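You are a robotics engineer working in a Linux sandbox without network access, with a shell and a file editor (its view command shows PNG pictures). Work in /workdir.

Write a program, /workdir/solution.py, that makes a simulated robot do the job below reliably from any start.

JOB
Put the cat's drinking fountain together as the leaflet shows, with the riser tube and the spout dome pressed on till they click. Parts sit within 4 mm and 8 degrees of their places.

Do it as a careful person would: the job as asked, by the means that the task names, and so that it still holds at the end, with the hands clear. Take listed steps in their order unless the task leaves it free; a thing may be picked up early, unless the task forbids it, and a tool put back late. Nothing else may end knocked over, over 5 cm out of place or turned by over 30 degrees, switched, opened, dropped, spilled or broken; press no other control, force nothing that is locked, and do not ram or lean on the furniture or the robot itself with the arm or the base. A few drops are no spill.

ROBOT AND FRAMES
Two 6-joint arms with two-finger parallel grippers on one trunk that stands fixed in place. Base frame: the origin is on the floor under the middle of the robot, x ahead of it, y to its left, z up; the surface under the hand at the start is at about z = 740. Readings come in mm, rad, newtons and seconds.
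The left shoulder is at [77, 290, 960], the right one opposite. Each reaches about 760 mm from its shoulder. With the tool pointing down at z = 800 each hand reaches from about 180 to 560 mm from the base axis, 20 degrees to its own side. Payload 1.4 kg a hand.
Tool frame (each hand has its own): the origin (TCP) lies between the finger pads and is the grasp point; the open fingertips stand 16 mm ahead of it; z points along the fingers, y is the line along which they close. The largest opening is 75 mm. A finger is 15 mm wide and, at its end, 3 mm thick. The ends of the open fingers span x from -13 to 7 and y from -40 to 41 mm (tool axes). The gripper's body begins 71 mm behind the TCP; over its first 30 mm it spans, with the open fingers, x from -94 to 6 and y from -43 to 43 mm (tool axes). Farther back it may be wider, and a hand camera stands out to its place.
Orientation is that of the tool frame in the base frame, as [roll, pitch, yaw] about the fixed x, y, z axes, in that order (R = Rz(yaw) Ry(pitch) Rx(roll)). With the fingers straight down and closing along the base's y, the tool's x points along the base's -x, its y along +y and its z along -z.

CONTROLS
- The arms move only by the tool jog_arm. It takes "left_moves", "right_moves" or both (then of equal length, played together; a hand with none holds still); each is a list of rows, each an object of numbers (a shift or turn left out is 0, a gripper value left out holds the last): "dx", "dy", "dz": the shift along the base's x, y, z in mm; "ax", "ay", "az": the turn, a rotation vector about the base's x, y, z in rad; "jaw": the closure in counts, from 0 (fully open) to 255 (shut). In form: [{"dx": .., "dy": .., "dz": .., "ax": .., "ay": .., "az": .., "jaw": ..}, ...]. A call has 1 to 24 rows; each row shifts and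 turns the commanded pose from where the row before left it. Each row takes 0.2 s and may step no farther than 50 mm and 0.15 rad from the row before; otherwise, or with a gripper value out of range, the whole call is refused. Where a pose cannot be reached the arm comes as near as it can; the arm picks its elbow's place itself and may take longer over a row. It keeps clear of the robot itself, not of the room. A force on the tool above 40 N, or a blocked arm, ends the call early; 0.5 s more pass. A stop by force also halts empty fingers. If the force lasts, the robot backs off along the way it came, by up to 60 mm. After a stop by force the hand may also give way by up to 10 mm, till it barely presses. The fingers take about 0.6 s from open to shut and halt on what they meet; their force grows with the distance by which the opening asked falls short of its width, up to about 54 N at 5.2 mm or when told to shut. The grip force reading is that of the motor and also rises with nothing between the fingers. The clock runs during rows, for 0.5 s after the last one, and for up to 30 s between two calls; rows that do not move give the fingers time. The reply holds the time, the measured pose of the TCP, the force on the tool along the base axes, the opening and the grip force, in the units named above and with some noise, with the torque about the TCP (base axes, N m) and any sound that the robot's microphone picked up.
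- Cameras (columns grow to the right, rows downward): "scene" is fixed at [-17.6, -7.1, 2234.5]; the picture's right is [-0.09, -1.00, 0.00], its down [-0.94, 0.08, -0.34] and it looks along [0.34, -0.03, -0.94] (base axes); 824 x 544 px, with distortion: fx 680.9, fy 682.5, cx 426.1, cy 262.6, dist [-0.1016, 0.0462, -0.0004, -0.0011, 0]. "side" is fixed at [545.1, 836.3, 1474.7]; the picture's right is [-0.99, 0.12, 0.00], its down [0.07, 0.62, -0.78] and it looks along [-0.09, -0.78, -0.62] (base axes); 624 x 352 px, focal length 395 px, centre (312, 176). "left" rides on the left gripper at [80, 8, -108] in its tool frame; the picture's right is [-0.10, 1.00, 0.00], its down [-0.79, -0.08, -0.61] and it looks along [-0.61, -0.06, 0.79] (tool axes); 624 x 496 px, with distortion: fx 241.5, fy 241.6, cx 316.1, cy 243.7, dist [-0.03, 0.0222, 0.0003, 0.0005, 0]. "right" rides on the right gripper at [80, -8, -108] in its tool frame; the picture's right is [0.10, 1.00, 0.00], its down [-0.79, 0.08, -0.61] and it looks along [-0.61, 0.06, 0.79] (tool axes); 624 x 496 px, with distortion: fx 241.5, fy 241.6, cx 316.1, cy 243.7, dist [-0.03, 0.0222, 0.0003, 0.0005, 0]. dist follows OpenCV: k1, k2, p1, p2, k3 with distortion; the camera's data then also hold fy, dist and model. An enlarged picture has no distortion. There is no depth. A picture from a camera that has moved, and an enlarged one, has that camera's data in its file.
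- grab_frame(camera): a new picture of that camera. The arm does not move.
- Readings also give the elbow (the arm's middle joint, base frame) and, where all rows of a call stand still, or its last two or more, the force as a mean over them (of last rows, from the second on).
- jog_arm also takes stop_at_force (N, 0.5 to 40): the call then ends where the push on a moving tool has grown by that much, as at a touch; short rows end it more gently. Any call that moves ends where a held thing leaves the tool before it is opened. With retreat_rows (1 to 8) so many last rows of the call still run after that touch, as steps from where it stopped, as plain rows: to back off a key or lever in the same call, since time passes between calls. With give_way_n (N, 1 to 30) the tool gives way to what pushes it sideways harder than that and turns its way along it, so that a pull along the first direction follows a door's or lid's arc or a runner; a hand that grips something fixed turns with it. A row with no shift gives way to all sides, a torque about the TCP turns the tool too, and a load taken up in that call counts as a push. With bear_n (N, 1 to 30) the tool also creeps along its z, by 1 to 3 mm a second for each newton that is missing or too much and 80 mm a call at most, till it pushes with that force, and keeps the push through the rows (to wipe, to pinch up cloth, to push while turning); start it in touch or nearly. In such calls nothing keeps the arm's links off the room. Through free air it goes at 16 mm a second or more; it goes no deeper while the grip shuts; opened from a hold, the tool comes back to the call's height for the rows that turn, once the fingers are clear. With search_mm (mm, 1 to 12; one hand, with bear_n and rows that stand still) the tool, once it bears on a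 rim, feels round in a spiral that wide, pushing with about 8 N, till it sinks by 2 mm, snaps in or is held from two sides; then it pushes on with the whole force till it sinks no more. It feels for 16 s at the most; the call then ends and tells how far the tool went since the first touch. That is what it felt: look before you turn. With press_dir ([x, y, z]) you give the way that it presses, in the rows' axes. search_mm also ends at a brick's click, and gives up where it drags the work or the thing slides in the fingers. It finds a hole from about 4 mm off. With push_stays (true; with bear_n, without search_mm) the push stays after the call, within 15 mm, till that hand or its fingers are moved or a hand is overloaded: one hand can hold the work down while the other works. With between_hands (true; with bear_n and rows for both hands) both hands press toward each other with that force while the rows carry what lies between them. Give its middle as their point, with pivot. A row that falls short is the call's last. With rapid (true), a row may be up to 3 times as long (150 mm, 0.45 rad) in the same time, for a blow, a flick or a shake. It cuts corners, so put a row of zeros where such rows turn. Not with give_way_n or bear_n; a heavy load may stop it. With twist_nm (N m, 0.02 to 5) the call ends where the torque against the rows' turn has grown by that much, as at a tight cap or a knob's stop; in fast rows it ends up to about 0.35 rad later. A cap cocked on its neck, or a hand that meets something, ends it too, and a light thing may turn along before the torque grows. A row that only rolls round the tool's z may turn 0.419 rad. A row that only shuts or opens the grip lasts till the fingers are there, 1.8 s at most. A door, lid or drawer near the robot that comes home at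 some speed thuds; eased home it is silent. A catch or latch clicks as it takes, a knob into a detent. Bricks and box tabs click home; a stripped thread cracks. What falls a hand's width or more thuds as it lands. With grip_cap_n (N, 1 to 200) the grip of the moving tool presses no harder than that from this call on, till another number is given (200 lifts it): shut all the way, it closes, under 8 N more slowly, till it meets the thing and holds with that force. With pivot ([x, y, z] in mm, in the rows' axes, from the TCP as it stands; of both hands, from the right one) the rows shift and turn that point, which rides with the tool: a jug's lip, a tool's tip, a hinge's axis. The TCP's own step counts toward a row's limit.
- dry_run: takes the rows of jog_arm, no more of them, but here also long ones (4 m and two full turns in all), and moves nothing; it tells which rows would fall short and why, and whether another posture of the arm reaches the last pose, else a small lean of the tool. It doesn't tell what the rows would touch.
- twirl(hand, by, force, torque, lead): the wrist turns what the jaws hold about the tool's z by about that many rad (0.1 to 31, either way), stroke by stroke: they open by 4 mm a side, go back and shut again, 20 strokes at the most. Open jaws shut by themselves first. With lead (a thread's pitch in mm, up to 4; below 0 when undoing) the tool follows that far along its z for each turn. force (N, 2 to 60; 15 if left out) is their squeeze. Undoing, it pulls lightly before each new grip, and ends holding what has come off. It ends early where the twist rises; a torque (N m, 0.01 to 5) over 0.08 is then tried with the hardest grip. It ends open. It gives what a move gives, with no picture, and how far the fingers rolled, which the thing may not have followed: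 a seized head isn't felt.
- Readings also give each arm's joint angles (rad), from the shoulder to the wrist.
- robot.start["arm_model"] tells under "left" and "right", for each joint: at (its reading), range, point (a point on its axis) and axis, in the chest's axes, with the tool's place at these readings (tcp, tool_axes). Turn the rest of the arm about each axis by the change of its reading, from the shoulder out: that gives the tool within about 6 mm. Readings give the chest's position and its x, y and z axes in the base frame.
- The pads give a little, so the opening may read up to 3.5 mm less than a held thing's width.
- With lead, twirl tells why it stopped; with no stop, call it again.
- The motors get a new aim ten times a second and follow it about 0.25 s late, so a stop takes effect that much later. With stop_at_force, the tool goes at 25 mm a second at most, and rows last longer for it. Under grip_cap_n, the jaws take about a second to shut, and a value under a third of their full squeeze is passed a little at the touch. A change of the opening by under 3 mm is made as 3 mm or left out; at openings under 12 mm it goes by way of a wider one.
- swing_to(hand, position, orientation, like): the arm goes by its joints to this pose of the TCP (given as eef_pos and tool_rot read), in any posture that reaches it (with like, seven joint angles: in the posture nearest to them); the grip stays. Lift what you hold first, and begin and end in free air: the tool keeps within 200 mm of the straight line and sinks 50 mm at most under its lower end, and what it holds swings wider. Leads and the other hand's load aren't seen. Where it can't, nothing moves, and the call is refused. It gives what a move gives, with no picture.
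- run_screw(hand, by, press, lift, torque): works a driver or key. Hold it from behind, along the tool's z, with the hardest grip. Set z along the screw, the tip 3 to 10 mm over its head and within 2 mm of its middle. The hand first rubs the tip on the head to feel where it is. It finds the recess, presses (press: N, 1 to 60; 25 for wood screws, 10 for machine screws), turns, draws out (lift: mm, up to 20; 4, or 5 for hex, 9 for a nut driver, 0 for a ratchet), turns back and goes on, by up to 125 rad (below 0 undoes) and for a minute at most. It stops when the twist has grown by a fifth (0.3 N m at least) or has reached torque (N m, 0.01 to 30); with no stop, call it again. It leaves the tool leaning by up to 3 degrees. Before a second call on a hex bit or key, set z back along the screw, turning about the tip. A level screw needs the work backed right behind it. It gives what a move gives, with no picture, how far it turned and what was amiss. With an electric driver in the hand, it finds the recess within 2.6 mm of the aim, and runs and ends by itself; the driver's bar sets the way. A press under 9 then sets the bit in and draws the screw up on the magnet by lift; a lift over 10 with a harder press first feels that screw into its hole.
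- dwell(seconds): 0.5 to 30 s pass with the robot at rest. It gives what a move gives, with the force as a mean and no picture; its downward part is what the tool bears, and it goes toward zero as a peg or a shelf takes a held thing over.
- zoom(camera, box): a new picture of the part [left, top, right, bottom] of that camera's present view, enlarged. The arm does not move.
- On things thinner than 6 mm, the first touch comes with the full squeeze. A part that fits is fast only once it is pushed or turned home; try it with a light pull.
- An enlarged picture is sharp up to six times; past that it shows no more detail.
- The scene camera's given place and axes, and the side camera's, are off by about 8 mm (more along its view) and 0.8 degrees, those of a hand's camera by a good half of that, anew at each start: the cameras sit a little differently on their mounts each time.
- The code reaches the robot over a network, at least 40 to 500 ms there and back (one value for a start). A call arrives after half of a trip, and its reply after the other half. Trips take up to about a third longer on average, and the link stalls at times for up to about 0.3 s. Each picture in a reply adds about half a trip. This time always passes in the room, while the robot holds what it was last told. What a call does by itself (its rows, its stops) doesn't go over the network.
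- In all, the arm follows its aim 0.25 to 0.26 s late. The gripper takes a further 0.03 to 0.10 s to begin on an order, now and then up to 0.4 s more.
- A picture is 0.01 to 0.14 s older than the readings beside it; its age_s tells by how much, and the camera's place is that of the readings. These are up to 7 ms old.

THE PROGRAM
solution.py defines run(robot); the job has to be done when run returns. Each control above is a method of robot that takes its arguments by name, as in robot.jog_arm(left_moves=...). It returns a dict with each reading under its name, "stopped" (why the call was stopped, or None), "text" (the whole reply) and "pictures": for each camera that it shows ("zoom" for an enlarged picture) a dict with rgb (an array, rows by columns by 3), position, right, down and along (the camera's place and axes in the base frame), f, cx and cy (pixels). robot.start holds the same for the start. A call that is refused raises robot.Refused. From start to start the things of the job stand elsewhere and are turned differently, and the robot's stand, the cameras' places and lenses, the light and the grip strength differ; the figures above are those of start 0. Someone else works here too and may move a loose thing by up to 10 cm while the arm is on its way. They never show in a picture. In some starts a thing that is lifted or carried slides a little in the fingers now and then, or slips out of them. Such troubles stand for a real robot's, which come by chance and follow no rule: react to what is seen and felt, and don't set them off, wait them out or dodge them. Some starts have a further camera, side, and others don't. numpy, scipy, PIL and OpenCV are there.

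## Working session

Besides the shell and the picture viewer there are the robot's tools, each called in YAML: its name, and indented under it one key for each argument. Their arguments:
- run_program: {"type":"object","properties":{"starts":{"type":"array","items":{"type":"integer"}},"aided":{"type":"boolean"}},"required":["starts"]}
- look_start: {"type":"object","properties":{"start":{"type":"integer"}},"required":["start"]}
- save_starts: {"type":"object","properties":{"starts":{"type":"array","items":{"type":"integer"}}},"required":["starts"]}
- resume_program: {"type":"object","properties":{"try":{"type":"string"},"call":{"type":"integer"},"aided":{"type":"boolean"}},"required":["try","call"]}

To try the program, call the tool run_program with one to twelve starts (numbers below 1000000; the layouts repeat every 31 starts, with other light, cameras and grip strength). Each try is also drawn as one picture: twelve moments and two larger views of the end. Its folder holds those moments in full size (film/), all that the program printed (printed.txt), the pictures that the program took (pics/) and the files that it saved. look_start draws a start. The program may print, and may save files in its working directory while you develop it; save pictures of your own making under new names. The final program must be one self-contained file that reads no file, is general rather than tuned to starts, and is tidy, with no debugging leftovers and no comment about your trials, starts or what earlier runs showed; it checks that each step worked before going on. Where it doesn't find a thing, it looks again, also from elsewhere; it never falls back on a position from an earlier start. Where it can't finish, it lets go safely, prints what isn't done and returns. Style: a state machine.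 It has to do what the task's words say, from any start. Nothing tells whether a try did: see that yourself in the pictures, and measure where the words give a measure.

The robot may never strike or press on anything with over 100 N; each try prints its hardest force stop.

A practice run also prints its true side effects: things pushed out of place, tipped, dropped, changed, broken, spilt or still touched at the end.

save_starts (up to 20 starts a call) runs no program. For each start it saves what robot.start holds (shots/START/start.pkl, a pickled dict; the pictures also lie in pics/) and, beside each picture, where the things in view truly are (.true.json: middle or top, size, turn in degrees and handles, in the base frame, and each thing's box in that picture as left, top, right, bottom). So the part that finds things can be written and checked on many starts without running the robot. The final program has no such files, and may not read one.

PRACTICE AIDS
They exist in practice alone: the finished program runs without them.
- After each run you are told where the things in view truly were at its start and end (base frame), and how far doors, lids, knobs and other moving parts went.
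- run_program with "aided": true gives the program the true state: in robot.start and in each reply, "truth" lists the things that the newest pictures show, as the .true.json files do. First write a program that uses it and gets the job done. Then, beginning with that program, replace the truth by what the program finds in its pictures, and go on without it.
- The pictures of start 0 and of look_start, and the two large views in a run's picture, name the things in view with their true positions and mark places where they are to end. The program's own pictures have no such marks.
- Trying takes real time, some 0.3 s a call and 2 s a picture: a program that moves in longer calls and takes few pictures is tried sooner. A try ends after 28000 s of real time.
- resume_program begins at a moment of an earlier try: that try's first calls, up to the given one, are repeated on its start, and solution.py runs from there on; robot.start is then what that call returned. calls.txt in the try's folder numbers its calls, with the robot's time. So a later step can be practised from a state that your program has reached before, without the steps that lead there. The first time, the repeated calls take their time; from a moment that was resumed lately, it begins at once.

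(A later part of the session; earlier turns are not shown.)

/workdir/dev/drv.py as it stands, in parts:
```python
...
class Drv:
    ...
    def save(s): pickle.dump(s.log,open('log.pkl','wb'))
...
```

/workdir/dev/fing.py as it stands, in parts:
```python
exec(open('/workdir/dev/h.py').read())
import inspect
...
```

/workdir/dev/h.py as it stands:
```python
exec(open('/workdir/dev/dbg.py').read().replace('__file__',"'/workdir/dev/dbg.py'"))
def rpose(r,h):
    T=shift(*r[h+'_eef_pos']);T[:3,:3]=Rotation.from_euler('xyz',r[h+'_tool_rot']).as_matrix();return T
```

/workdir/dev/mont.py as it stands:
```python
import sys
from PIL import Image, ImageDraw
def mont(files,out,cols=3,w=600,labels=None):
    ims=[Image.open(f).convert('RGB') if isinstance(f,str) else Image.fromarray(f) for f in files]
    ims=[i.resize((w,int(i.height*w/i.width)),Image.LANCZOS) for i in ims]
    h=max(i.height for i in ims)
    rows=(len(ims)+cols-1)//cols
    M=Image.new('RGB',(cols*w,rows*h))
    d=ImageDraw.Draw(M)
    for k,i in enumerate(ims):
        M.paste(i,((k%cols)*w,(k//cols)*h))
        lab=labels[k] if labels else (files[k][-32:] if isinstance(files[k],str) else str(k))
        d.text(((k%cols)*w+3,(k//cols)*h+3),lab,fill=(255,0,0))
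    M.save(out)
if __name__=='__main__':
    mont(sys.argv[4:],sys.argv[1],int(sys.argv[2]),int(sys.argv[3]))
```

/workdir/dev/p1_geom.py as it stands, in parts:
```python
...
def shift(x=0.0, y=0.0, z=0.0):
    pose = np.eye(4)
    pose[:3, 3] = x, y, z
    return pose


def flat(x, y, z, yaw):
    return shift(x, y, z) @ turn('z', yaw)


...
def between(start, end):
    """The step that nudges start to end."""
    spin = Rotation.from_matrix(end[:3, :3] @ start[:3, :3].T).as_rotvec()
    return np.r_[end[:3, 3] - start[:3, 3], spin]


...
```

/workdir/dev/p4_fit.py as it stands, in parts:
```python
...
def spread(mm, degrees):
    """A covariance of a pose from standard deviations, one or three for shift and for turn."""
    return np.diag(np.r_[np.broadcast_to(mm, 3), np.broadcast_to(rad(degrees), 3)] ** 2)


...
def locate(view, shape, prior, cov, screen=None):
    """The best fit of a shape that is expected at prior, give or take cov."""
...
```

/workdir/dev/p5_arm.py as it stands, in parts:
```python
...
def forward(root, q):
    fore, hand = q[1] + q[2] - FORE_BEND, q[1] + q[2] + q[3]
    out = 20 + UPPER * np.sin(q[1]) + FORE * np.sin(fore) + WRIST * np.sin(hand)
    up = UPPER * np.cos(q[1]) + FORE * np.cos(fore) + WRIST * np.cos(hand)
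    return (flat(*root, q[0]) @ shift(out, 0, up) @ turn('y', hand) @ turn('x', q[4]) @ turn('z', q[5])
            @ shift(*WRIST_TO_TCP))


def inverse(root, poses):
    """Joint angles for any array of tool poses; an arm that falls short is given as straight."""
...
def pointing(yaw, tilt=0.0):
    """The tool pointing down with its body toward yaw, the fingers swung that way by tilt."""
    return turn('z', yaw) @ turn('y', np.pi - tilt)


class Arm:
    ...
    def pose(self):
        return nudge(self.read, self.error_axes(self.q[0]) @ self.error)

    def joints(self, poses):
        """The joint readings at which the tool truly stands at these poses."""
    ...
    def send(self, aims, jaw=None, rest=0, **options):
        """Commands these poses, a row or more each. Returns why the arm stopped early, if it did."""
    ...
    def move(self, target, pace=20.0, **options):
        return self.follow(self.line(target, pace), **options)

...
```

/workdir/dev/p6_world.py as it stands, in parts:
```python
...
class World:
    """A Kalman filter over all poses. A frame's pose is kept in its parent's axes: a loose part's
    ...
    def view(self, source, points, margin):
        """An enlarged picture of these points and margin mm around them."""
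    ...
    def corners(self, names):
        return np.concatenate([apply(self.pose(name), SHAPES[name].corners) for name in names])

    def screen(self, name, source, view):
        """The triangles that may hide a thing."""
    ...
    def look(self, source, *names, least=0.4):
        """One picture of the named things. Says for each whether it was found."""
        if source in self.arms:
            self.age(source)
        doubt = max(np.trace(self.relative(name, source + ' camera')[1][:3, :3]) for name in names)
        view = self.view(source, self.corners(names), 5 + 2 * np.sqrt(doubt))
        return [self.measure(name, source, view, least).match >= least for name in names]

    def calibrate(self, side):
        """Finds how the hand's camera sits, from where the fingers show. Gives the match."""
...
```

```bash
cd /workdir/runs/012_start18; cut -c1-420 log.txt; python ../../dev/mont.py /tmp/a.png 4 480 $(ls ov/*.jpg | head -16)
```

```text
left cal 75.0 0.8183694224184589 [-2.2 -1.4 -1.7 -0.2 -0.3  0.2]
left cal 30.1 0.6966378745399447 [-2.5 -1.6 -1.9 -0.2 -0.2  0.1]
right cal 75.0 0.7188551857001071 [-1.5 -0.1 -1.4 -0.1 -0.1 -0.1]
right cal 30.4 0.648668044292336 [-1.8 -0.8 -1.7 -0.3 -0.0 -0.4]
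  #14 see left pump m=0.65 sh=1.00 d=[ -7.8 -13.1  -1.4  -3.3   0.9   2.7] sd=[11.0 11.0  7.6  3.5  3.5  4.6] 0.1s
err [-0.4  6.8  1.4  3.0  1.7 -1.5]
  #16 see left pump m=0.61 sh=1.00 d=[-0.3  1.1  0.4  0.0  0.3  0.3] sd=[1.1 1.1 1.1 0.5 0.4 0.4] 0.1s
  #17 left {'stop_at_force': 20} F [-3.7, 0.6, 12.3] op 66.0 | left joints allow a turn about the tool's z of: [1.571, -1.745]
None
  #18 see left pump m=0.66 sh=1.00 d=[-0.3 -0.1 -1.0 -0.0  0.0  0.0] sd=[0.6 0.6 0.6 0.3 0.3 0.3] 0.0s
miss [-1.2 -0.8 -8.5 -1.5  1.5 -0.7]
open 43.7 55.5
  #23 see left pump m=0.25 sh=0.88 d=[ 0.1  0.9 -3.7 -1.4  0.9  1.7] sd=[1.9 1.2 2.0 3.0 3.0 3.0] 0.2s
  #25 see left pump m=0.26 sh=0.88 d=[ 0.2  1.1 -3.8 -1.2  0.8  1.7] sd=[2.0 1.3 2.1 3.0 3.0 3.0] 0.2s
grip [  2.9 -14.0   5.8   4.1   1.4   1.6]
  #29 see left tank m=0.69 sh=0.75 d=[ 2.2  0.2 -0.2 -0.4 -0.8  0.9] sd=[8.7 8.6 4.3 1.6 1.6 4.1] 0.1s
  #30 see left pump m=0.21 sh=0.88 d=[ 0.9  0.2 -3.4 -0.4  1.6  1.7] sd=[1.1 2.1 2.1 3.0 3.0 3.0] 0.2s
err [ 0.8  5.6  2.2  3.1  2.3 -2.1]
  #32 see left tank m=0.66 sh=0.51 d=[-1.7 -1.9  0.4 -0.1  0.0 -0.2] sd=[1.4 1.4 1.3 0.4 0.4 0.4] 0.2s
rel [-1.4  2.0 39.2  0.0  0.1  0.6] true [ 9.9  2.2 35.0  0.0  0.0  3.0]
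  #35 see left tank m=0.60 sh=0.48 d=[-0.1 -0.3 -0.3 -0.1 -0.0 -0.0] sd=[0.6 0.6 0.6 0.2 0.3 0.2] 0.1s
  #36 see left pump m=0.19 sh=0.68 d=[ 1.9  0.7 -2.7 -0.4  5.5 -1.6] sd=[1.1 2.1 2.1 3.0 3.0 3.0] 0.2s
rel [-1.6  1.4 13.6  0.1  0.0 -0.1] true [10.0  1.2 10.0  0.0  0.0  3.0]
settled (0, 0) [-0.2  0.4 13.2 -0.1 -0.1  0.1]
  #39 left {'bear_n': 3, 'press_dir': [0, 0, -1]} F [-1.4, 0.2, 3.2] op 43.7 | left joints allow a turn about the tool's z of: [1.047, -3.142]
bear [ 0.1  0.8 13.2 -0.1 -0.1  0.1] [-1.4  0.2  3.2]
  #40 left {'bear_n': 6, 'press_dir': [0, 0, -1], 'search_mm': 5} F [-3.7, -0.7, 5.2] op 43.7 | left joints allow a turn about the tool's z of: [1.047, -3.142] the left tool went since the first touch: [1.1, 0.0, -0.6]
search [ 2.9  1.9 12.4 -2.1 -1.6 -0.5] [-3.7 -0.7  5.2]
  #41 see left tank m=0.63 sh=0.44 d=[ 1.7  2.9 -0.1 -0.1  0.1  0.2] sd=[1.2 1.2 0.7 0.2 0.3 1.0] 0.1s
  #42 see left pump m=0.25 sh=0.64 d=[ 2.5  1.1 -2.9  0.8  0.9  0.8] sd=[1.5 2.3 2.3 3.2 3.2 3.2] 0.2s
rel [ 1.3 -0.3 12.6 -2.0 -1.6 -0.7] true [12.1  0.4  9.0  0.0  0.0  2.0] [419.0, 46.0, 782.0]
time: 67.3
left_eef_pos: [428.7, 70.4, 790.2]
left_tool_rot: [3.037, 0.131, 1.525]
left_wrist_force: [-3.7, -0.7, 5.2]
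left_mean force: [-0.77, -0.25, 5.99]
left_torque: [0.07, -0.04, -0.04]
left_opening: 43.7
left_finger_force: 54.0
left_joint angles: [0.621, 0.742, 0.0, 1.573, 0.668, 1.518, -0.984]
left_elbow: [221.0, 185.0, 1155.1]
right_eef_pos: [228.9, -330.4, 981.1]
right_tool_rot: [3.141, 0.007, -3.14]
right_wrist_force: [-0.7, 0.2, 0.4]
right_mean force: [-0.08, 0.07, 0.08]
right_torque: [0.0, 0.05, 0.0]
right_opening: 30.4
right_finger_force: 0.1
right_joint angles: [-0.143, -0.225, 0.0, 2.019, 1.34, 1.569, -0.145]
right_elbow: [22.1, -294.0, 1217.0]
left joints allow a turn about the tool's z of: [1.047, -3.142]
the left tool went since the first touch: [1.1, 0.0, -0.6]
chest position: [-0.1, -0.1, 960.0]
chest axes: [[1.0, 0.0, 0.0001], [0.0, 1.0, 0.0], [-0.0001, 0.0, 1.0]]
  #45 see left tank m=0.61 sh=0.46 d=[ 0.2  0.3 -0.5  0.0 -0.0  0.1] sd=[0.7 0.7 0.6 0.2 0.3 0.2] 0.1s
  #46 see left pump m=0.37 sh=0.60 d=[ 1.8  1.0 -0.7 -1.2 -0.3  0.3] sd=[1.5 2.3 2.3 3.2 3.2 3.2] 0.2s
rel [ 3.8  3.5 13.2 -1.4  0.3 -0.2] true [15.8  3.8 10.0  0.0  0.0  3.0]
settled (2.5, 0) [ 4.7 -0.2 12.6  0.1 -0.5 -0.8]
  #51 left {'bear_n': 3, 'press_dir': [0, 0, -1]} F [0.4, -0.4, 5.9] op 43.4 | left joints allow a turn about the tool's z of: [1.047, -3.142]
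bear [ 4.6 -0.6 13.5  0.1 -0.5 -0.8] [ 0.4 -0.4  5.9]
  #52 left {'bear_n': 6, 'press_dir': [0, 0, -1], 'search_mm': 5} F [-2.1, -2.0, 5.3] op 43.4 | left joints allow a turn about the tool's z of: [0.873, -3.142] the left tool went since the first touch: [1.0, -2.6, -0.3]
search [ 6.5  0.0 13.9 -2.2  1.6 -1.6] [-2.1 -2.   5.3]
  #53 see left tank m=0.64 sh=0.45 d=[0.6 1.0 0.4 0.1 0.0 0.1] sd=[1.3 1.3 0.8 0.2 0.3 1.0] 0.1s
  #54 see left pump m=0.27 sh=0.64 d=[ 2.1  0.7 -3.6  0.7 -0.7  1.8] sd=[1.8 2.5 2.5 3.4 3.4 3.4] 0.1s
rel [ 6.0 -0.0 13.6 -2.3  1.6 -1.7] true [18.1  1.0 10.0  0.0  0.0  1.0] [419.0, 46.0, 782.0]
time: 93.3
left_eef_pos: [436.1, 71.1, 790.5]
left_tool_rot: [3.091, 0.134, 1.511]
left_wrist_force: [-2.1, -2.0, 5.3]
left_mean force: [-0.41, -0.62, 6.18]
left_torque: [0.03, 0.0, 0.04]
left_opening: 43.4
left_finger_force: 53.2
left_joint angles: [0.599, 0.794, 0.0, 1.47, 0.764, 1.482, -1.025]
left_elbow: [232.0, 183.0, 1144.9]
right_eef_pos: [228.8, -330.4, 981.2]
right_tool_rot: [3.141, 0.007, -3.138]
right_wrist_force: [-1.0, 0.1, -0.5]
right_mean force: [-0.05, 0.03, 0.03]
right_torque: [-0.01, -0.01, 0.0]
right_opening: 30.4
right_finger_force: 0.1
right_joint angles: [-0.143, -0.225, 0.0, 2.019, 1.34, 1.569, -0.145]
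right_elbow: [22.1, -294.0, 1217.0]
left joints allow a turn about the tool's z of: [0.873, -3.142]
the left tool went since the first touch: [1.0, -2.6, -0.3]
chest position: [-0.1, -0.2, 960.0]
chest axes: [[1.0, 0.0, 0.0001], [0.0, 1.0, 0.0001], [-0.0001, -0.0001, 1.0]]
  #57 see left tank m=0.67 sh=0.47 d=[-2.1 -4.0  0.5 -0.4 -0.1 -0.3] sd=[1.1 1.0 0.9 0.3 0.3 0.3] 0.1s
  #58 see left pump m=0.41 sh=0.22 d=[ 1.5  1.3 -1.6 -3.0  2.3 -0.2] sd=[1.8 2.5 2.5 3.4 3.4 3.4] 0.2s
rel [14.0 21.1 12.3 -1.9  2.1 -1.1] true [24.1 19.8  9.0  0.0  0.0  2.0]
settled (0, 2.5) [-1.7  5.9 11.3  0.4  0.4  0.3]
  #63 left {'bear_n': 3, 'press_dir': [0, 0, -1]} F [-1.2, 1.7, 2.6] op 43.4 | left joints allow a turn about the tool's z of: [1.047, -3.142]
bear [-1.7  5.4 11.1  0.3  0.4  0.3] [-1.2  1.7  2.6]
  #64 left {'bear_n': 6, 'press_dir': [0, 0, -1], 'search_mm': 5} F [-0.6, 0.4, 5.1] op 43.4 | left joints allow a turn about the tool's z of: [1.047, -3.142] the left tool went since the first touch: [-1.6, 12.6, 0.1]
search [-2.9 19.4 11.6 -2.3  0.5  0.2] [-0.6  0.4  5.1]
  #65 see left tank m=0.58 sh=0.49 d=[ 1.1  2.1 -0.8 -0.0  0.2  0.1] sd=[2.1 2.1 1.8 0.5 0.5 1.1] 0.1s
  #66 see left pump m=0.31 sh=0.28 d=[ 0.0 -0.1 -0.3  0.2 -0.3 -0.1] sd=[1.2 1.7 1.8 1.3 1.4 1.3] 0.2s
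rel [-4.1 17.9 12.2 -2.3  0.4  0.1] true [ 5.3 16.8  9.0  0.0  0.0  3.0] [419.0, 46.0, 782.0]
time: 118.7
left_eef_pos: [423.0, 85.6, 791.0]
left_tool_rot: [3.039, 0.085, 1.543]
left_wrist_force: [-0.6, 0.4, 5.1]
left_mean force: [-0.27, -0.02, 6.04]
left_torque: [0.0, 0.11, 0.01]
left_opening: 43.4
left_finger_force: 53.4
left_joint angles: [0.614, 0.721, 0.0, 1.613, 0.675, 1.557, -0.979]
left_elbow: [219.2, 188.1, 1158.2]
right_eef_pos: [229.0, -330.4, 981.1]
right_tool_rot: [3.14, 0.007, -3.138]
right_wrist_force: [0.8, 0.4, -0.3]
right_mean force: [-0.07, 0.06, 0.02]
right_torque: [-0.02, -0.01, 0.0]
right_opening: 30.4
right_finger_force: 0.1
right_joint angles: [-0.143, -0.223, 0.0, 2.019, 1.34, 1.569, -0.147]
right_elbow: [22.1, -294.0, 1217.0]
left joints allow a turn about the tool's z of: [1.047, -3.142]
the left tool went since the first touch: [-1.6, 12.6, 0.1]
chest position: [-0.1, -0.1, 960.0]
chest axes: [[1.0, 0.0, 0.0001], [0.0, 1.0, 0.0], [-0.0001, 0.0, 1.0]]
  #69 see left tank m=0.56 sh=0.55 d=[-1.5 -2.4  0.3 -0.0  0.1 -0.4] sd=[0.7 0.7 0.6 0.2 0.3 0.2] 0.1s
  #70 see left pump m=0.17 sh=0.48 d=[-0.3  0.0 -0.1 -0.2 -0.3 -0.3] sd=[1.2 1.6 1.8 1.3 1.4 1.3] 0.2s
rel [-12.7  12.7  10.9   0.4  -0.3  -2.2] true [-2.0 10.0  8.0  0.0  0.0  0.0]
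settled (-2, -2) [ 14.9 -16.9  27.8  -3.6  -4.1  -0.4]
  #75 left {'bear_n': 3, 'press_dir': [0, 0, -1]} F [-0.5, -0.2, -0.3] op 43.4 | left joints allow a turn about the tool's z of: [1.047, -3.142]
bear [ 15.7 -17.5  15.0  -3.7  -4.1  -0.3] [-0.5 -0.2 -0.3]
  #76 left {'bear_n': 6, 'press_dir': [0, 0, -1], 'search_mm': 5} F [-1.2, 1.7, 5.7] op 43.4 | left joints allow a turn about the tool's z of: [1.047, -3.142] the left tool went since the first touch: [2.7, 7.5, 0.7]
search [ 17.2 -12.1  13.9  -3.8  -6.0   0.2] [-1.2  1.7  5.7]
  #77 see left tank m=0.61 sh=0.50 d=[ 7.3 -9.4 -0.2  0.1 -0.3  0.3] sd=[2.3 2.4 2.0 0.6 0.6 1.1] 0.2s
  #78 see left pump m=0.26 sh=0.85 d=[-3.8  1.3  1.0 -0.6 -1.7  1.0] sd=[1.6 2.0 2.0 1.6 1.7 1.7] 0.3s
rel [ 9.2 -2.9 13.6 -3.9 -5.7  0.0] true [16.9 -3.4 10.0  0.0  0.0  3.0] [427.0, 38.0, 782.0]
time: 146.8
left_eef_pos: [436.5, 54.7, 793.5]
left_tool_rot: [2.936, 0.117, 1.539]
left_wrist_force: [-1.2, 1.7, 5.7]
left_mean force: [-0.66, 0.04, 5.9]
left_torque: [-0.06, 0.1, -0.05]
left_opening: 43.4
left_finger_force: 53.0
left_joint angles: [0.667, 0.738, 0.0, 1.583, 0.586, 1.6, -0.925]
left_elbow: [215.0, 178.1, 1154.9]
right_eef_pos: [229.1, -330.3, 981.1]
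right_tool_rot: [3.14, 0.007, -3.138]
right_wrist_force: [0.2, -1.0, 0.9]
right_mean force: [-0.01, 0.04, 0.02]
right_torque: [-0.06, 0.0, 0.0]
right_opening: 30.4
right_finger_force: 0.0
right_joint angles: [-0.143, -0.223, 0.0, 2.019, 1.339, 1.567, -0.147]
right_elbow: [21.9, -294.1, 1216.9]
left joints allow a turn about the tool's z of: [1.047, -3.142]
the left tool went since the first touch: [2.7, 7.5, 0.7]
chest position: [-0.1, -0.1, 960.0]
chest axes: [[1.0, 0.0, 0.0001], [0.0, 1.0, 0.0], [-0.0001, 0.0, 1.0]]
  #81 see left tank m=0.60 sh=0.55 d=[ 1.0  2.6 -0.9  0.3 -0.0  0.5] sd=[1.2 1.3 1.2 0.4 0.5 0.4] 0.1s
  #82 see left pump m=0.25 sh=0.89 d=[ 2.9 -0.3  0.2 -0.2 -0.6  0.5] sd=[1.6 1.9 2.1 1.6 1.7 1.7] 0.2s
rel [  0.0 -12.8  13.7  -1.4  -2.2  -1.7] true [  8.9 -15.2   9.0   0.0   0.0   1.0]
settled (0, 0) [-1.0 -3.6 13.0 -0.8  0.3  0.0]
  #87 left {'bear_n': 3, 'press_dir': [0, 0, -1]} F [-0.7, -1.6, 4.3] op 43.4 | left joints allow a turn about the tool's z of: [1.047, -3.142]
bear [-7.6 12.6 12.7  2.1  1.6  0.6] [-0.7 -1.6  4.3]
  #88 left {'bear_n': 6, 'press_dir': [0, 0, -1], 'search_mm': 5} F [-1.3, 0.7, 5.1] op 43.4 | left joints allow a turn about the tool's z of: [1.047, -3.142] the left tool went since the first touch: [3.1, 10.4, 0.7]
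search [-5.3 24.4 12.6  5.1  1.7  0.5] [-1.3  0.7  5.1]
  #89 see left tank m=0.58 sh=0.56 d=[-0.0  1.4 -1.0 -0.0  0.0  0.5] sd=[1.6 1.4 1.0 0.3 0.4 1.0] 0.1s
  #90 see left pump m=0.24 sh=0.44 d=[-0.3  0.1 -0.1  0.2 -1.3 -0.1] sd=[1.9 2.1 2.4 1.9 2.0 1.9] 0.1s
rel [-5.1 24.0 13.7  5.2  1.7  0.1] true [ 5.9 19.7  8.0  0.0  0.0  2.0] [427.0, 38.0, 782.0]
time: 173.7
left_eef_pos: [429.4, 79.5, 789.8]
left_tool_rot: [3.058, -0.049, 1.555]
left_wrist_force: [-1.3, 0.7, 5.1]
left_mean force: [-0.38, -0.65, 6.04]
left_torque: [-0.1, -0.11, 0.0]
left_opening: 43.4
left_finger_force: 53.3
left_joint angles: [0.654, 0.841, 0.0, 1.415, 0.846, 1.66, -0.935]
left_elbow: [232.0, 168.0, 1136.0]
right_eef_pos: [229.2, -330.3, 981.0]
right_tool_rot: [3.14, 0.009, -3.138]
right_wrist_force: [0.1, 0.0, -0.9]
right_mean force: [-0.04, 0.03, -0.04]
right_torque: [0.01, 0.0, -0.03]
right_opening: 30.4
right_finger_force: 0.0
right_joint angles: [-0.143, -0.223, 0.0, 2.019, 1.339, 1.567, -0.147]
right_elbow: [21.9, -294.1, 1216.9]
left joints allow a turn about the tool's z of: [1.047, -3.142]
the left tool went since the first touch: [3.1, 10.4, 0.7]
chest position: [-0.1, -0.1, 960.0]
chest axes: [[1.0, 0.0, 0.0001], [0.0, 1.0, 0.0], [-0.0001, 0.0, 1.0]]
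  #93 see left tank m=0.67 sh=0.62 d=[ 1.6  2.1  1.8  0.5 -0.3  0.2] sd=[2.6 2.4 2.1 0.6 0.6 0.6] 0.1s
  #93 see left pump m=0.16 sh=0.55 d=[-0.0  1.4 -0.6 -2.1 -0.8  0.2] sd=[1.0 1.0 1.0 2.0 2.0 2.0] 0.0s
rel [-8.2 24.6  7.1  5.5  2.8  0.2] true [ 0.4 25.2  8.0  0.0  0.0  0.0]
```

View /tmp/a.png

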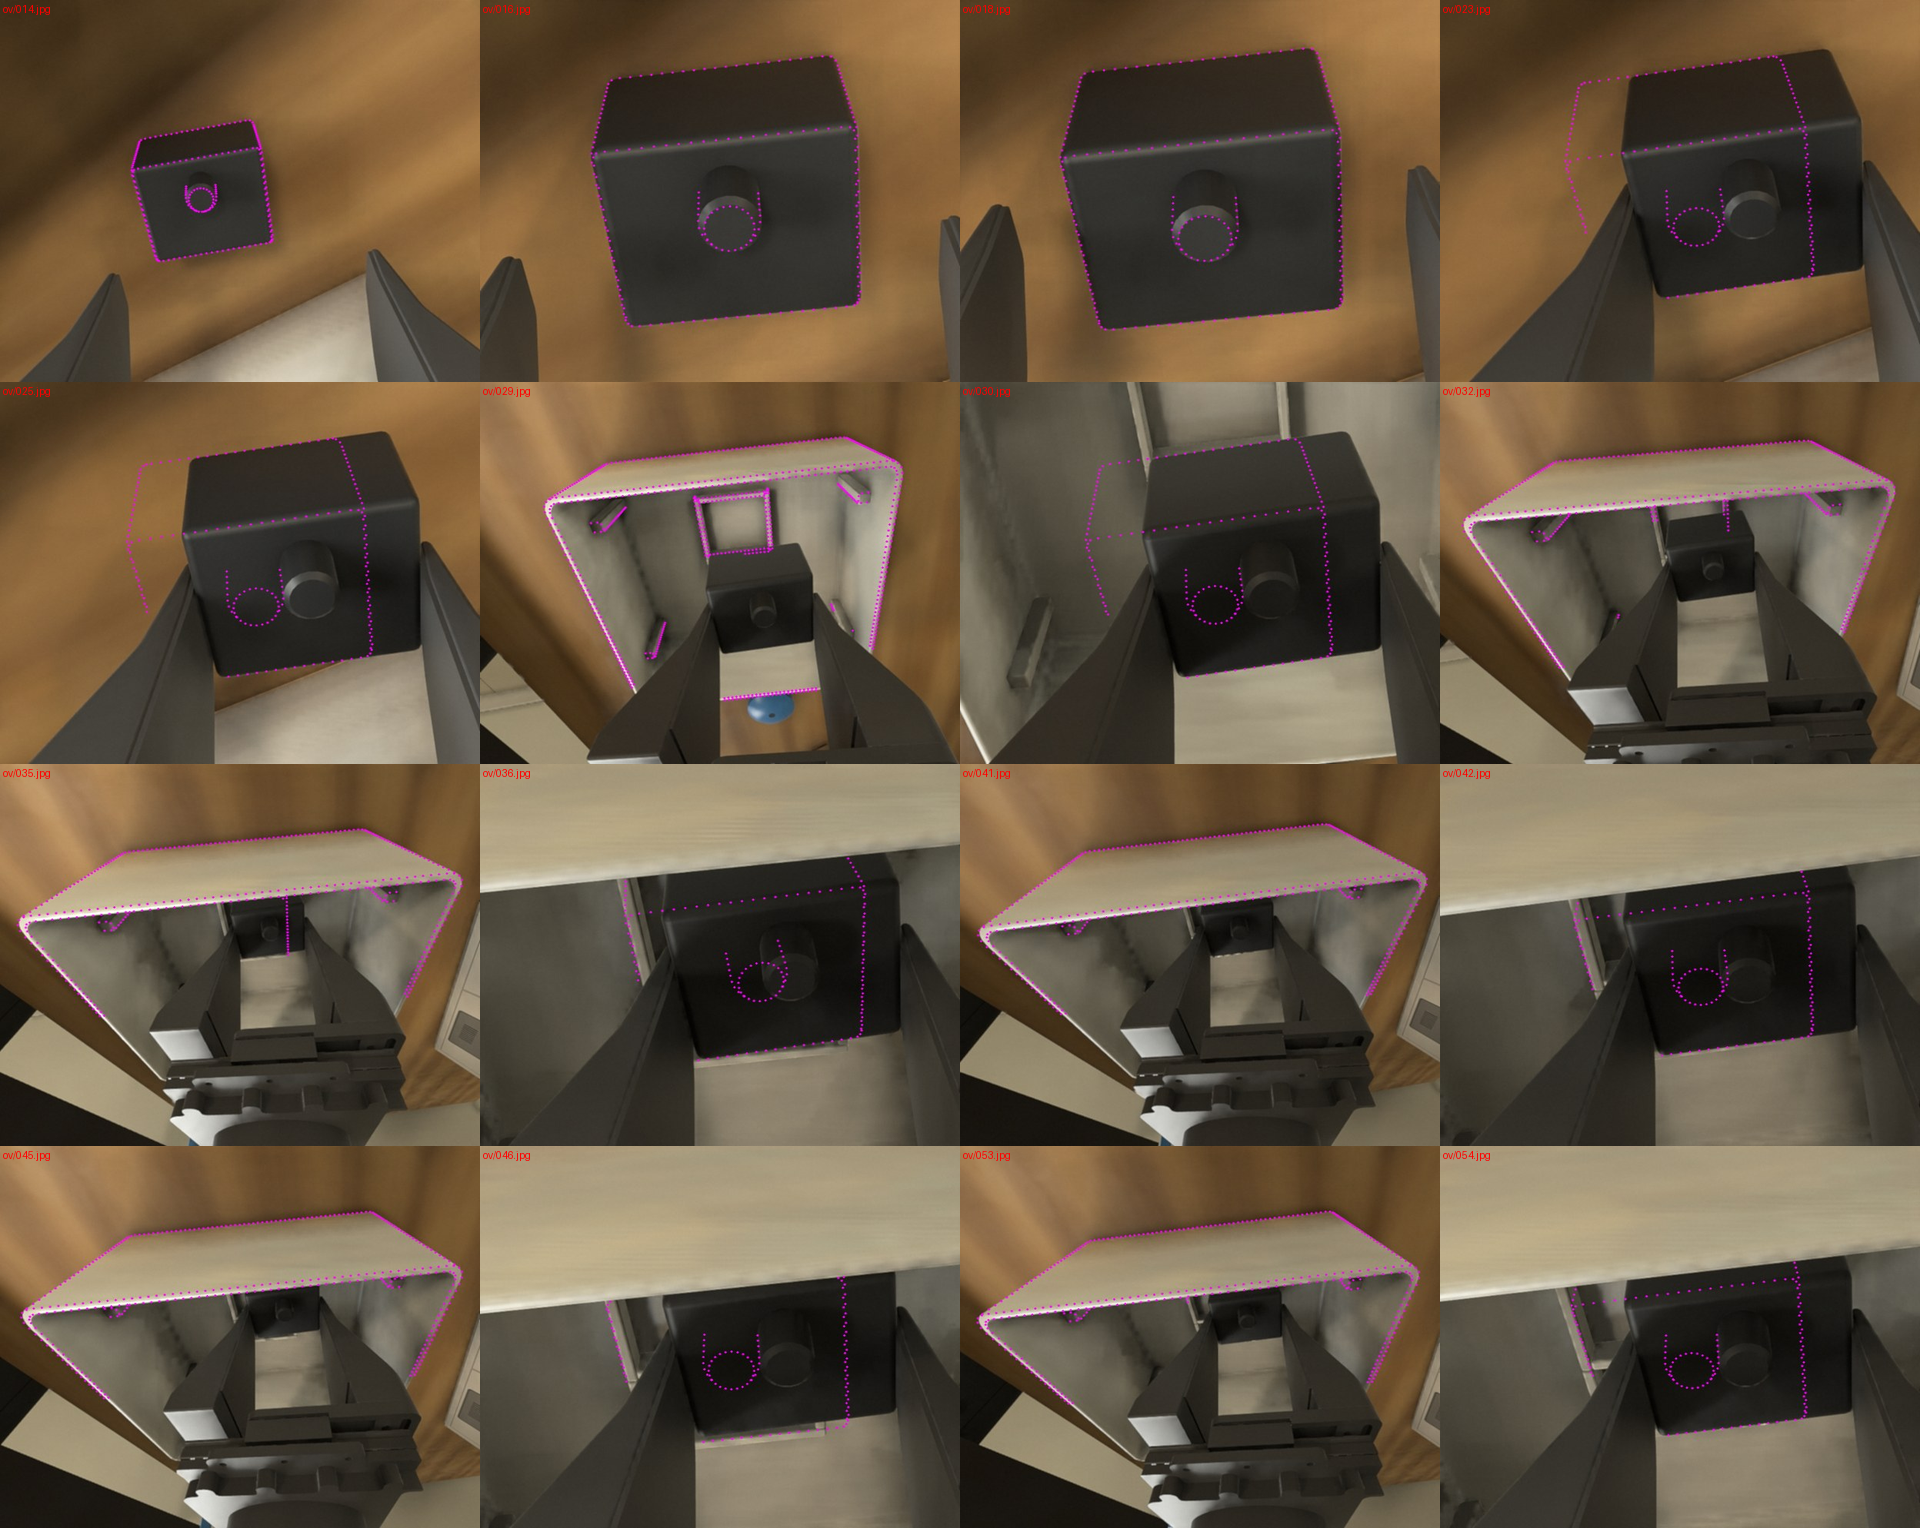

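```bash
cd /workdir; cat > solution.py <<'E'
exec(open('/workdir/dev/h.py').read())
def run(robot):
    w=World(robot);L=[]
    w.put('tank',None,flat(418,46,740,rad(-6)),spread((5,5,.3),(.1,.1,3)))
    a=w.arms['left'];a.move(shift(418,60,960)@pointing(rad(-60)));a.move(shift(418,60,850)@pointing(rad(-60)),rest=1)
    w.calibrate('left');print(w.look('left','tank'),w.look('left','tank'))
    q=inverse(a.root,a.aim)
    for j in range(6):
        for d in(40,12,-12,-12,-12,-12,-12,-20,12,12,12,12,-8):
            q[j]+=d/1000*(0.7 if j==0 else 1.2 if j==1 else 1);a.send([forward(a.root,q)])
            r=a.reply;v=w.view('left',w.corners(['tank']),0)
            f=locate(v,SHAPES['tank'],w.pose('tank'),spread(3,1),w.screen('tank','left',v))
            true=w.pose('tank')@inv(f.pose)@a.pose
            L.append((j,q.copy(),a.q.copy(),a.joints(true),np.r_[r['left_wrist_force'],r['left_torque']],f.match))
    pickle.dump((a.root,L),open('log.pkl','wb'))
E
```

```text
(no output)
```

run_program:
  starts: [18]

```text
start 18: the program ran to its end; ended at 100 s after 161 calls; force stops 0; side effects: none; picture: runs/013_start18/film.png
truly, at the start (base frame, mm): fountain tank middle [418.0, 46.0, 782.0], turned -6.0 degrees; fountain pump middle [263.0, 89.0, 763.0], turned 64.0 degrees; foam block middle [401.0, 217.0, 755.0], turned -34.0 degrees; pump cover middle [507.0, 228.0, 760.0], turned -149.0 degrees; filter deck middle [420.0, 402.0, 752.0], turned -125.0 degrees; carbon filter middle [256.0, 244.0, 749.0], turned -164.0 degrees; drinking plate middle [450.0, -341.0, 754.0], turned -62.0 degrees; riser tube middle [256.0, -257.0, 790.0], turned -114.0 degrees; spout dome middle [414.0, -118.0, 757.0], turned 105.0 degrees; drying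 stand middle [240.0, -294.0, 753.0], turned -114.0 degrees
truly, at the end (base frame, mm): fountain tank middle [418.0, 46.0, 782.0], turned -6.0 degrees; fountain pump middle [263.0, 89.0, 763.0], turned 64.0 degrees; foam block middle [401.0, 217.0, 755.0], turned -34.0 degrees; pump cover middle [507.0, 228.0, 760.0], turned -149.0 degrees; filter deck middle [420.0, 402.0, 752.0], turned -125.0 degrees; carbon filter middle [256.0, 244.0, 749.0], turned -164.0 degrees; drinking plate middle [450.0, -341.0, 754.0], turned -62.0 degrees; riser tube middle [256.0, -257.0, 790.0], turned -114.0 degrees; spout dome middle [414.0, -118.0, 757.0], turned 105.0 degrees; leaflet middle [714.0, -8.0, 873.0], turned -81.0 degrees; drying stand middle [240.0, -294.0, 753.0], turned -114.0 degrees
[True] [True]
```

```bash
cd /workdir; cat > /tmp/a.py <<'E'
exec(open('/workdir/dev/h.py').read())
root,L=pickle.load(open('runs/013_start18/log.pkl','rb'))
np.set_printoptions(precision=1)
q0=L[0][2]
for j,c,m,t,F,mt in L: print(j+1,'cmd %5.0f read %5.1f'%((c-q0)[j]*1000,(m-q0)[j]*1000),'true-read',(t-m)*1000,'xyz',between(forward(root,m),forward(root,t))[:3])
X=[];Y=[]
for j,c,m,t,F,mt in L:
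    J=np.array([between(forward(root,m),forward(root,m+1e-4*u)) for u in np.eye(6)]).T/1e-4;J[:3]/=1000
    X.append(c-m);Y.append(J.T@F)
X=np.array(X);Y=np.array(Y);np.set_printoptions(precision=3)
for j in range(6): p=np.polyfit(X[:,j],Y[:,j],1);print(j+1,p,np.std(Y[:,j]-np.polyval(p,X[:,j])),np.std(X[:,j]))
E
python /tmp/a.py
```

```text
1 cmd     5 read   0.0 true-read [-5.7 -0.8  1.4  0.6 -1.2 -0.1] xyz [-1.6 -1.6  0.1]
1 cmd    13 read   7.9 true-read [-5.6  1.7 -4.   3.2 -0.4 -0.4] xyz [-1.1 -2.1  0.3]
1 cmd     5 read   5.1 true-read [-2.6  0.5 -0.9  0.2 -0.2 -1.2] xyz [-0.5 -1.  -0. ]
1 cmd    -4 read   1.0 true-read [-0.1  2.4 -5.6  3.5 -0.  -1.6] xyz [ 0.3 -0.3  0.3]
1 cmd   -12 read  -8.0 true-read [ 0.6  1.2 -2.4  0.1  0.1 -0.6] xyz [ 0.5 -0.1  0. ]
1 cmd   -20 read -15.7 true-read [ 1.1  2.2 -4.6  1.8  0.2 -0.5] xyz [ 0.7 -0.   0.1]
1 cmd   -29 read -25.9 true-read [ 1.5  3.6 -6.7  4.3  0.6 -0.4] xyz [0.6 0.2 0.1]
1 cmd   -43 read -38.5 true-read [-0.7  3.1 -3.8 -0.3 -1.8 -2.8] xyz [ 0.5 -0.6 -0.5]
1 cmd   -34 read -35.3 true-read [-4.3  5.5 -9.1  4.5 -2.8 -3.7] xyz [-0.2 -1.8 -0.1]
1 cmd   -26 read -30.8 true-read [ -7.8   8.9 -15.4  10.1  -4.3  -3.7] xyz [-0.9 -2.8  0.1]
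1 cmd   -18 read -21.7 true-read [-4.7  2.  -4.7  1.4  0.9 -1. ] xyz [-0.7 -2.3  0.2]
1 cmd    -9 read -13.8 true-read [-4.2  1.1 -2.5  0.8  0.8 -0.6] xyz [-0.8 -1.8  0.1]
1 cmd   -15 read -15.3 true-read [-2.8  2.1 -4.1  2.   0.2  0.1] xyz [-0.3 -1.3  0.1]
2 cmd    64 read  47.1 true-read [-4.   1.7 -5.3  0.   0.4  0.9] xyz [ 0.1 -2.2  0.3]
2 cmd    78 read  56.9 true-read [-3.6  2.2 -7.3  3.   1.1  1.8] xyz [ 0.  -2.   0.6]
2 cmd    64 read  56.8 true-read [-4.3 -2.1  4.6 -6.4 -0.6 -0.2] xyz [-0.6 -1.7 -0.4]
2 cmd    50 read  56.0 true-read [-2.7  2.7 -3.9 -0.2  1.1  1.7] xyz [-0.  -1.5 -0.4]
2 cmd    35 read  55.2 true-read [-3.9  0.6  4.3 -7.3  0.3  0.5] xyz [-0.6 -1.6 -1.5]
2 cmd    21 read  43.7 true-read [-3.6  2.9 -1.8 -1.4  0.1  1. ] xyz [-0.4 -1.6 -0.9]
2 cmd     6 read  33.0 true-read [-2.9  3.  -1.1 -2.6  0.1  0.7] xyz [-0.2 -1.4 -1.1]
2 cmd   -18 read   1.3 true-read [-1.7  2.2  1.7 -4.5 -0.3 -0.9] xyz [-0.1 -0.8 -1.5]
2 cmd    -3 read   2.1 true-read [-1.6  2.6 -2.3  1.1  0.6 -0.9] xyz [-0.4 -0.7 -0.5]
2 cmd    11 read   3.1 true-read [-1.7  1.7 -3.2  0.8  0.3 -0.7] xyz [-0. -1.  0.]
2 cmd    26 read   6.8 true-read [-1.4  0.4 -2.5  1.6  0.4 -0.3] xyz [-0.2 -0.7  0.4]
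2 cmd    40 read  22.4 true-read [-3.3  1.2 -2.6 -1.4  0.5 -0.7] xyz [-0.1 -1.8 -0.1]
2 cmd    30 read  23.9 true-read [-3.1  1.7 -2.4 -1.2  0.5 -0.2] xyz [-0.2 -1.6 -0.3]
3 cmd    32 read  29.5 true-read [ -7.1 -12.6  25.7 -26.3  -4.6  -4. ] xyz [-1.1 -2.1 -1.3]
3 cmd    44 read  40.3 true-read [ -6.6 -12.   23.  -24.5  -3.8  -3.5] xyz [-0.8 -2.2 -1. ]
3 cmd    32 read  31.3 true-read [ -5.7 -11.5  24.  -24.3  -3.   -3.2] xyz [-1.  -1.7 -1.4]
3 cmd    20 read  25.7 true-read [ -8.1 -11.5  23.2 -24.2  -4.8  -4.7] xyz [-1.2 -2.5 -1.1]
3 cmd     8 read   5.3 true-read [-1.1  2.4 -4.7  2.3 -0.9  1.1] xyz [ 0.3 -0.5  0.1]
3 cmd    -4 read   0.6 true-read [-2.2  2.7 -5.   0.9  0.5  1. ] xyz [ 0.2 -1.3 -0.1]
3 cmd   -16 read  -6.2 true-read [-2.7  1.9 -2.5 -0.7  1.4  0.4] xyz [-0.2 -1.5 -0.3]
3 cmd   -36 read -30.2 true-read [-3.8  0.4  0.1 -1.2 -0.4 -1.1] xyz [-0.7 -1.5 -0.2]
3 cmd   -24 read -27.3 true-read [-2.2  0.   0.  -0.6 -0.1 -0. ] xyz [-0.4 -0.9 -0. ]
3 cmd   -12 read -14.9 true-read [-2.4  0.8 -1.  -0.2  0.2 -0.2] xyz [-0.4 -1.  -0.1]
3 cmd    -0 read  -3.4 true-read [-3.   1.2 -1.8 -0.2  0.3 -0.1] xyz [-0.4 -1.3 -0.1]
3 cmd    12 read  10.0 true-read [-3.2  1.2 -1.3 -0.9  1.3  0.1] xyz [-0.5 -1.5 -0.3]
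3 cmd     4 read   9.5 true-read [-3.4  2.8 -5.1  0.3  1.   0.5] xyz [-0.  -1.9 -0.1]
4 cmd    37 read  23.1 true-read [ -7.  -11.8  25.  -26.   -3.8  -3.5] xyz [-1.  -2.2 -1.5]
4 cmd    49 read  37.7 true-read [ -6.7 -13.2  26.4 -27.3  -3.1  -3.2] xyz [-1.  -2.2 -1.4]
4 cmd    37 read  38.5 true-read [ -6.1 -12.8  25.5 -26.1  -3.   -2.3] xyz [-0.8 -2.  -1.3]
4 cmd    25 read  36.6 true-read [ -6.  -13.4  26.2 -26.1  -2.8  -2.4] xyz [-1.  -1.9 -1.2]
4 cmd    13 read  25.9 true-read [ -7.  -11.4  23.2 -23.   -3.7  -3.1] xyz [-1.2 -2.1 -1.2]
4 cmd     1 read   7.9 true-read [ -4.1  -8.3  17.9 -14.9  -1.   -2. ] xyz [-1.4 -1.  -0.9]
4 cmd   -11 read  -0.6 true-read [-4.   1.5 -3.2  2.8 -0.1  0.5] xyz [-0.9 -1.4  0.2]
4 cmd   -31 read -16.7 true-read [-3.6  0.3 -0.   1.4 -0.7 -0.2] xyz [-1.1 -0.9 -0. ]
4 cmd   -19 read -15.9 true-read [-2.5  0.7  0.   0.4  0.2 -0. ] xyz [-0.8 -0.8 -0.3]
4 cmd    -7 read -14.3 true-read [-3.1  1.6 -1.9 -0.7  0.5  0.2] xyz [-0.4 -1.4 -0.3]
4 cmd     5 read  -0.6 true-read [-2.8  3.1 -6.   0.1  0.7  0.7] xyz [ 0.4 -1.9 -0.1]
4 cmd    17 read  12.2 true-read [-3.2  2.6 -5.  -0.   1.   1. ] xyz [ 0.1 -1.9 -0.1]
4 cmd     9 read  10.9 true-read [-3.4 -1.3  2.8 -4.9  1.1 -0.2] xyz [-0.5 -1.6 -0.3]
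5 cmd    42 read  35.1 true-read [-4.7 -1.2  4.7 -8.3 -2.3 -0.5] xyz [-0.3 -1.8 -0.9]
5 cmd    54 read  40.3 true-read [-3.3 -1.9  6.1 -8.4 -1.2  0.3] xyz [-0.3 -1.3 -0.9]
5 cmd    42 read  36.7 true-read [ -2.5  -2.5   6.9 -10.2   2.5   0.4] xyz [-0.2 -1.6 -0.9]
5 cmd    30 read  35.5 true-read [-3.5 -1.8  5.1 -8.7  2.1  0.1] xyz [-0.4 -2.  -0.8]
5 cmd    18 read  28.1 true-read [-3.1 -1.   2.2 -6.2  2.7  0.4] xyz [-0.2 -2.  -0.4]
5 cmd     6 read  22.1 true-read [-3.9  2.4 -4.5 -0.5  2.6  1.3] xyz [-0.2 -2.3 -0.2]
5 cmd    -6 read   6.0 true-read [-4.2  0.7 -1.1 -1.6  2.2  1. ] xyz [-0.7 -2.1 -0.2]
5 cmd   -26 read -13.6 true-read [-4.2  0.2 -0.9 -0.8  2.   0.2] xyz [-0.8 -2.   0. ]
5 cmd   -14 read -12.3 true-read [-3.5  1.4 -3.4  0.6  1.   1. ] xyz [-0.4 -1.7  0.1]
5 cmd    -2 read  -9.6 true-read [-3.7  2.7 -3.8 -0.5 -0.4  0.9] xyz [-0.1 -1.7 -0.4]
5 cmd    10 read  -2.1 true-read [-3.   2.4 -4.8  1.4 -0.9  0.8] xyz [ 0.  -1.3  0. ]
5 cmd    22 read   7.6 true-read [-3.2 -1.2  3.3 -5.8 -1.8  0.2] xyz [-0.1 -1.2 -0.4]
5 cmd    14 read   6.8 true-read [ -5.8 -12.5  26.2 -25.7  -4.5  -3.4] xyz [-1.  -1.5 -1.4]
6 cmd    36 read  31.6 true-read [-1.6  3.8 -7.   3.8 -0.1  1.3] xyz [ 0.2 -0.9  0. ]
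6 cmd    48 read  40.9 true-read [-3.9  3.8 -6.9  3.5 -1.7  0.7] xyz [-0.2 -1.5  0. ]
6 cmd    36 read  41.2 true-read [ -7.  -10.5  22.1 -22.2  -5.9  -3.1] xyz [-1.  -1.8 -1.2]
6 cmd    24 read  32.5 true-read [ -7.   -8.8  18.6 -19.5  -5.   -2.9] xyz [-0.9 -2.1 -1. ]
6 cmd    12 read  22.2 true-read [ -6.8 -12.   24.9 -23.6  -5.1  -2.9] xyz [-1.3 -1.7 -1.2]
6 cmd     0 read  13.0 true-read [ -5.6  -8.3  18.1 -18.5  -3.7  -2.1] xyz [-0.8 -1.6 -1.1]
6 cmd   -12 read  -1.9 true-read [-3.8  3.1 -5.6  0.9 -0.8  2.1] xyz [ 0.1 -1.7 -0.1]
6 cmd   -32 read -19.8 true-read [ -2.8  -2.6   9.4 -10.3  -1.5   1.1] xyz [-0.4 -0.8 -1.3]
6 cmd   -20 read -18.8 true-read [-2.7  3.1 -4.5  0.6 -0.4  1.4] xyz [ 0.1 -1.3 -0.3]
6 cmd    -8 read -13.5 true-read [ -6.  -13.   27.5 -27.9  -4.9  -4. ] xyz [-0.8 -1.7 -1.6]
6 cmd     4 read   1.4 true-read [-3.3 -0.8  3.5 -4.9 -0.9 -0.7] xyz [-0.5 -1.2 -0.6]
6 cmd    16 read   9.3 true-read [-4.1  0.9 -2.2 -2.  -1.6 -0.2] xyz [ 0.  -1.8 -0. ]
6 cmd     8 read   9.0 true-read [ -5.5  -5.6  12.7 -13.6  -2.6  -2.1] xyz [-0.9 -1.7 -0.9]
1 [-4.039 -0.024] 0.21686087757949574 0.0017363504027803922
2 [-4.458  0.066] 0.25369977243571906 0.008029202141155812
3 [-33.475  -0.024] 0.34433711403560896 0.00313321543436613
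4 [-10.497   0.067] 0.2892059329458285 0.004149001791632496
5 [-2.833  0.018] 0.08852308286142657 0.004657564020271547
6 [-2.161 -0.012] 0.03728999632627155 0.0031035617624841313
```

```bash
cd /workdir; ls runs/013_start18/pics | tail -4; cat runs/013_start18/pics/*_zoom.json | tail -1 | head -c 400; cat > /tmp/a.py <<'E'
exec(open('/workdir/dev/h.py').read())
im=np.array(Image.open(sorted(glob.glob('runs/013_start18/pics/*zoom.png'))[30]).convert('RGB'))
Image.fromarray(cv2.resize(im,None,fx=3,fy=3,interpolation=cv2.INTER_CUBIC)).save('/tmp/a.png')
E
python /tmp/a.py
```

```text
175_zoom.json
175_zoom.png
178_zoom.json
178_zoom.png
{"position": [382.3, 133.2, 960.3], "right": [0.9103, 0.4137, -0.0165], "down": [0.3415, -0.7277, 0.5949], "along": [0.2341, -0.5471, -0.8036], "f": 460.4, "cx": 310.5, "cy": 166.2, "age_s": 0.117}{"position": [382.3, 133.2, 960.3], "right": [0.9103, 0.4137, -0.0165], "down": [0.3415, -0.7277, 0.5949], "along": [0.2341, -0.5471, -0.8036], "f": 306.8, "cx": 297.7, "cy": 311.9, "age_s": 0.13}{"posit
```

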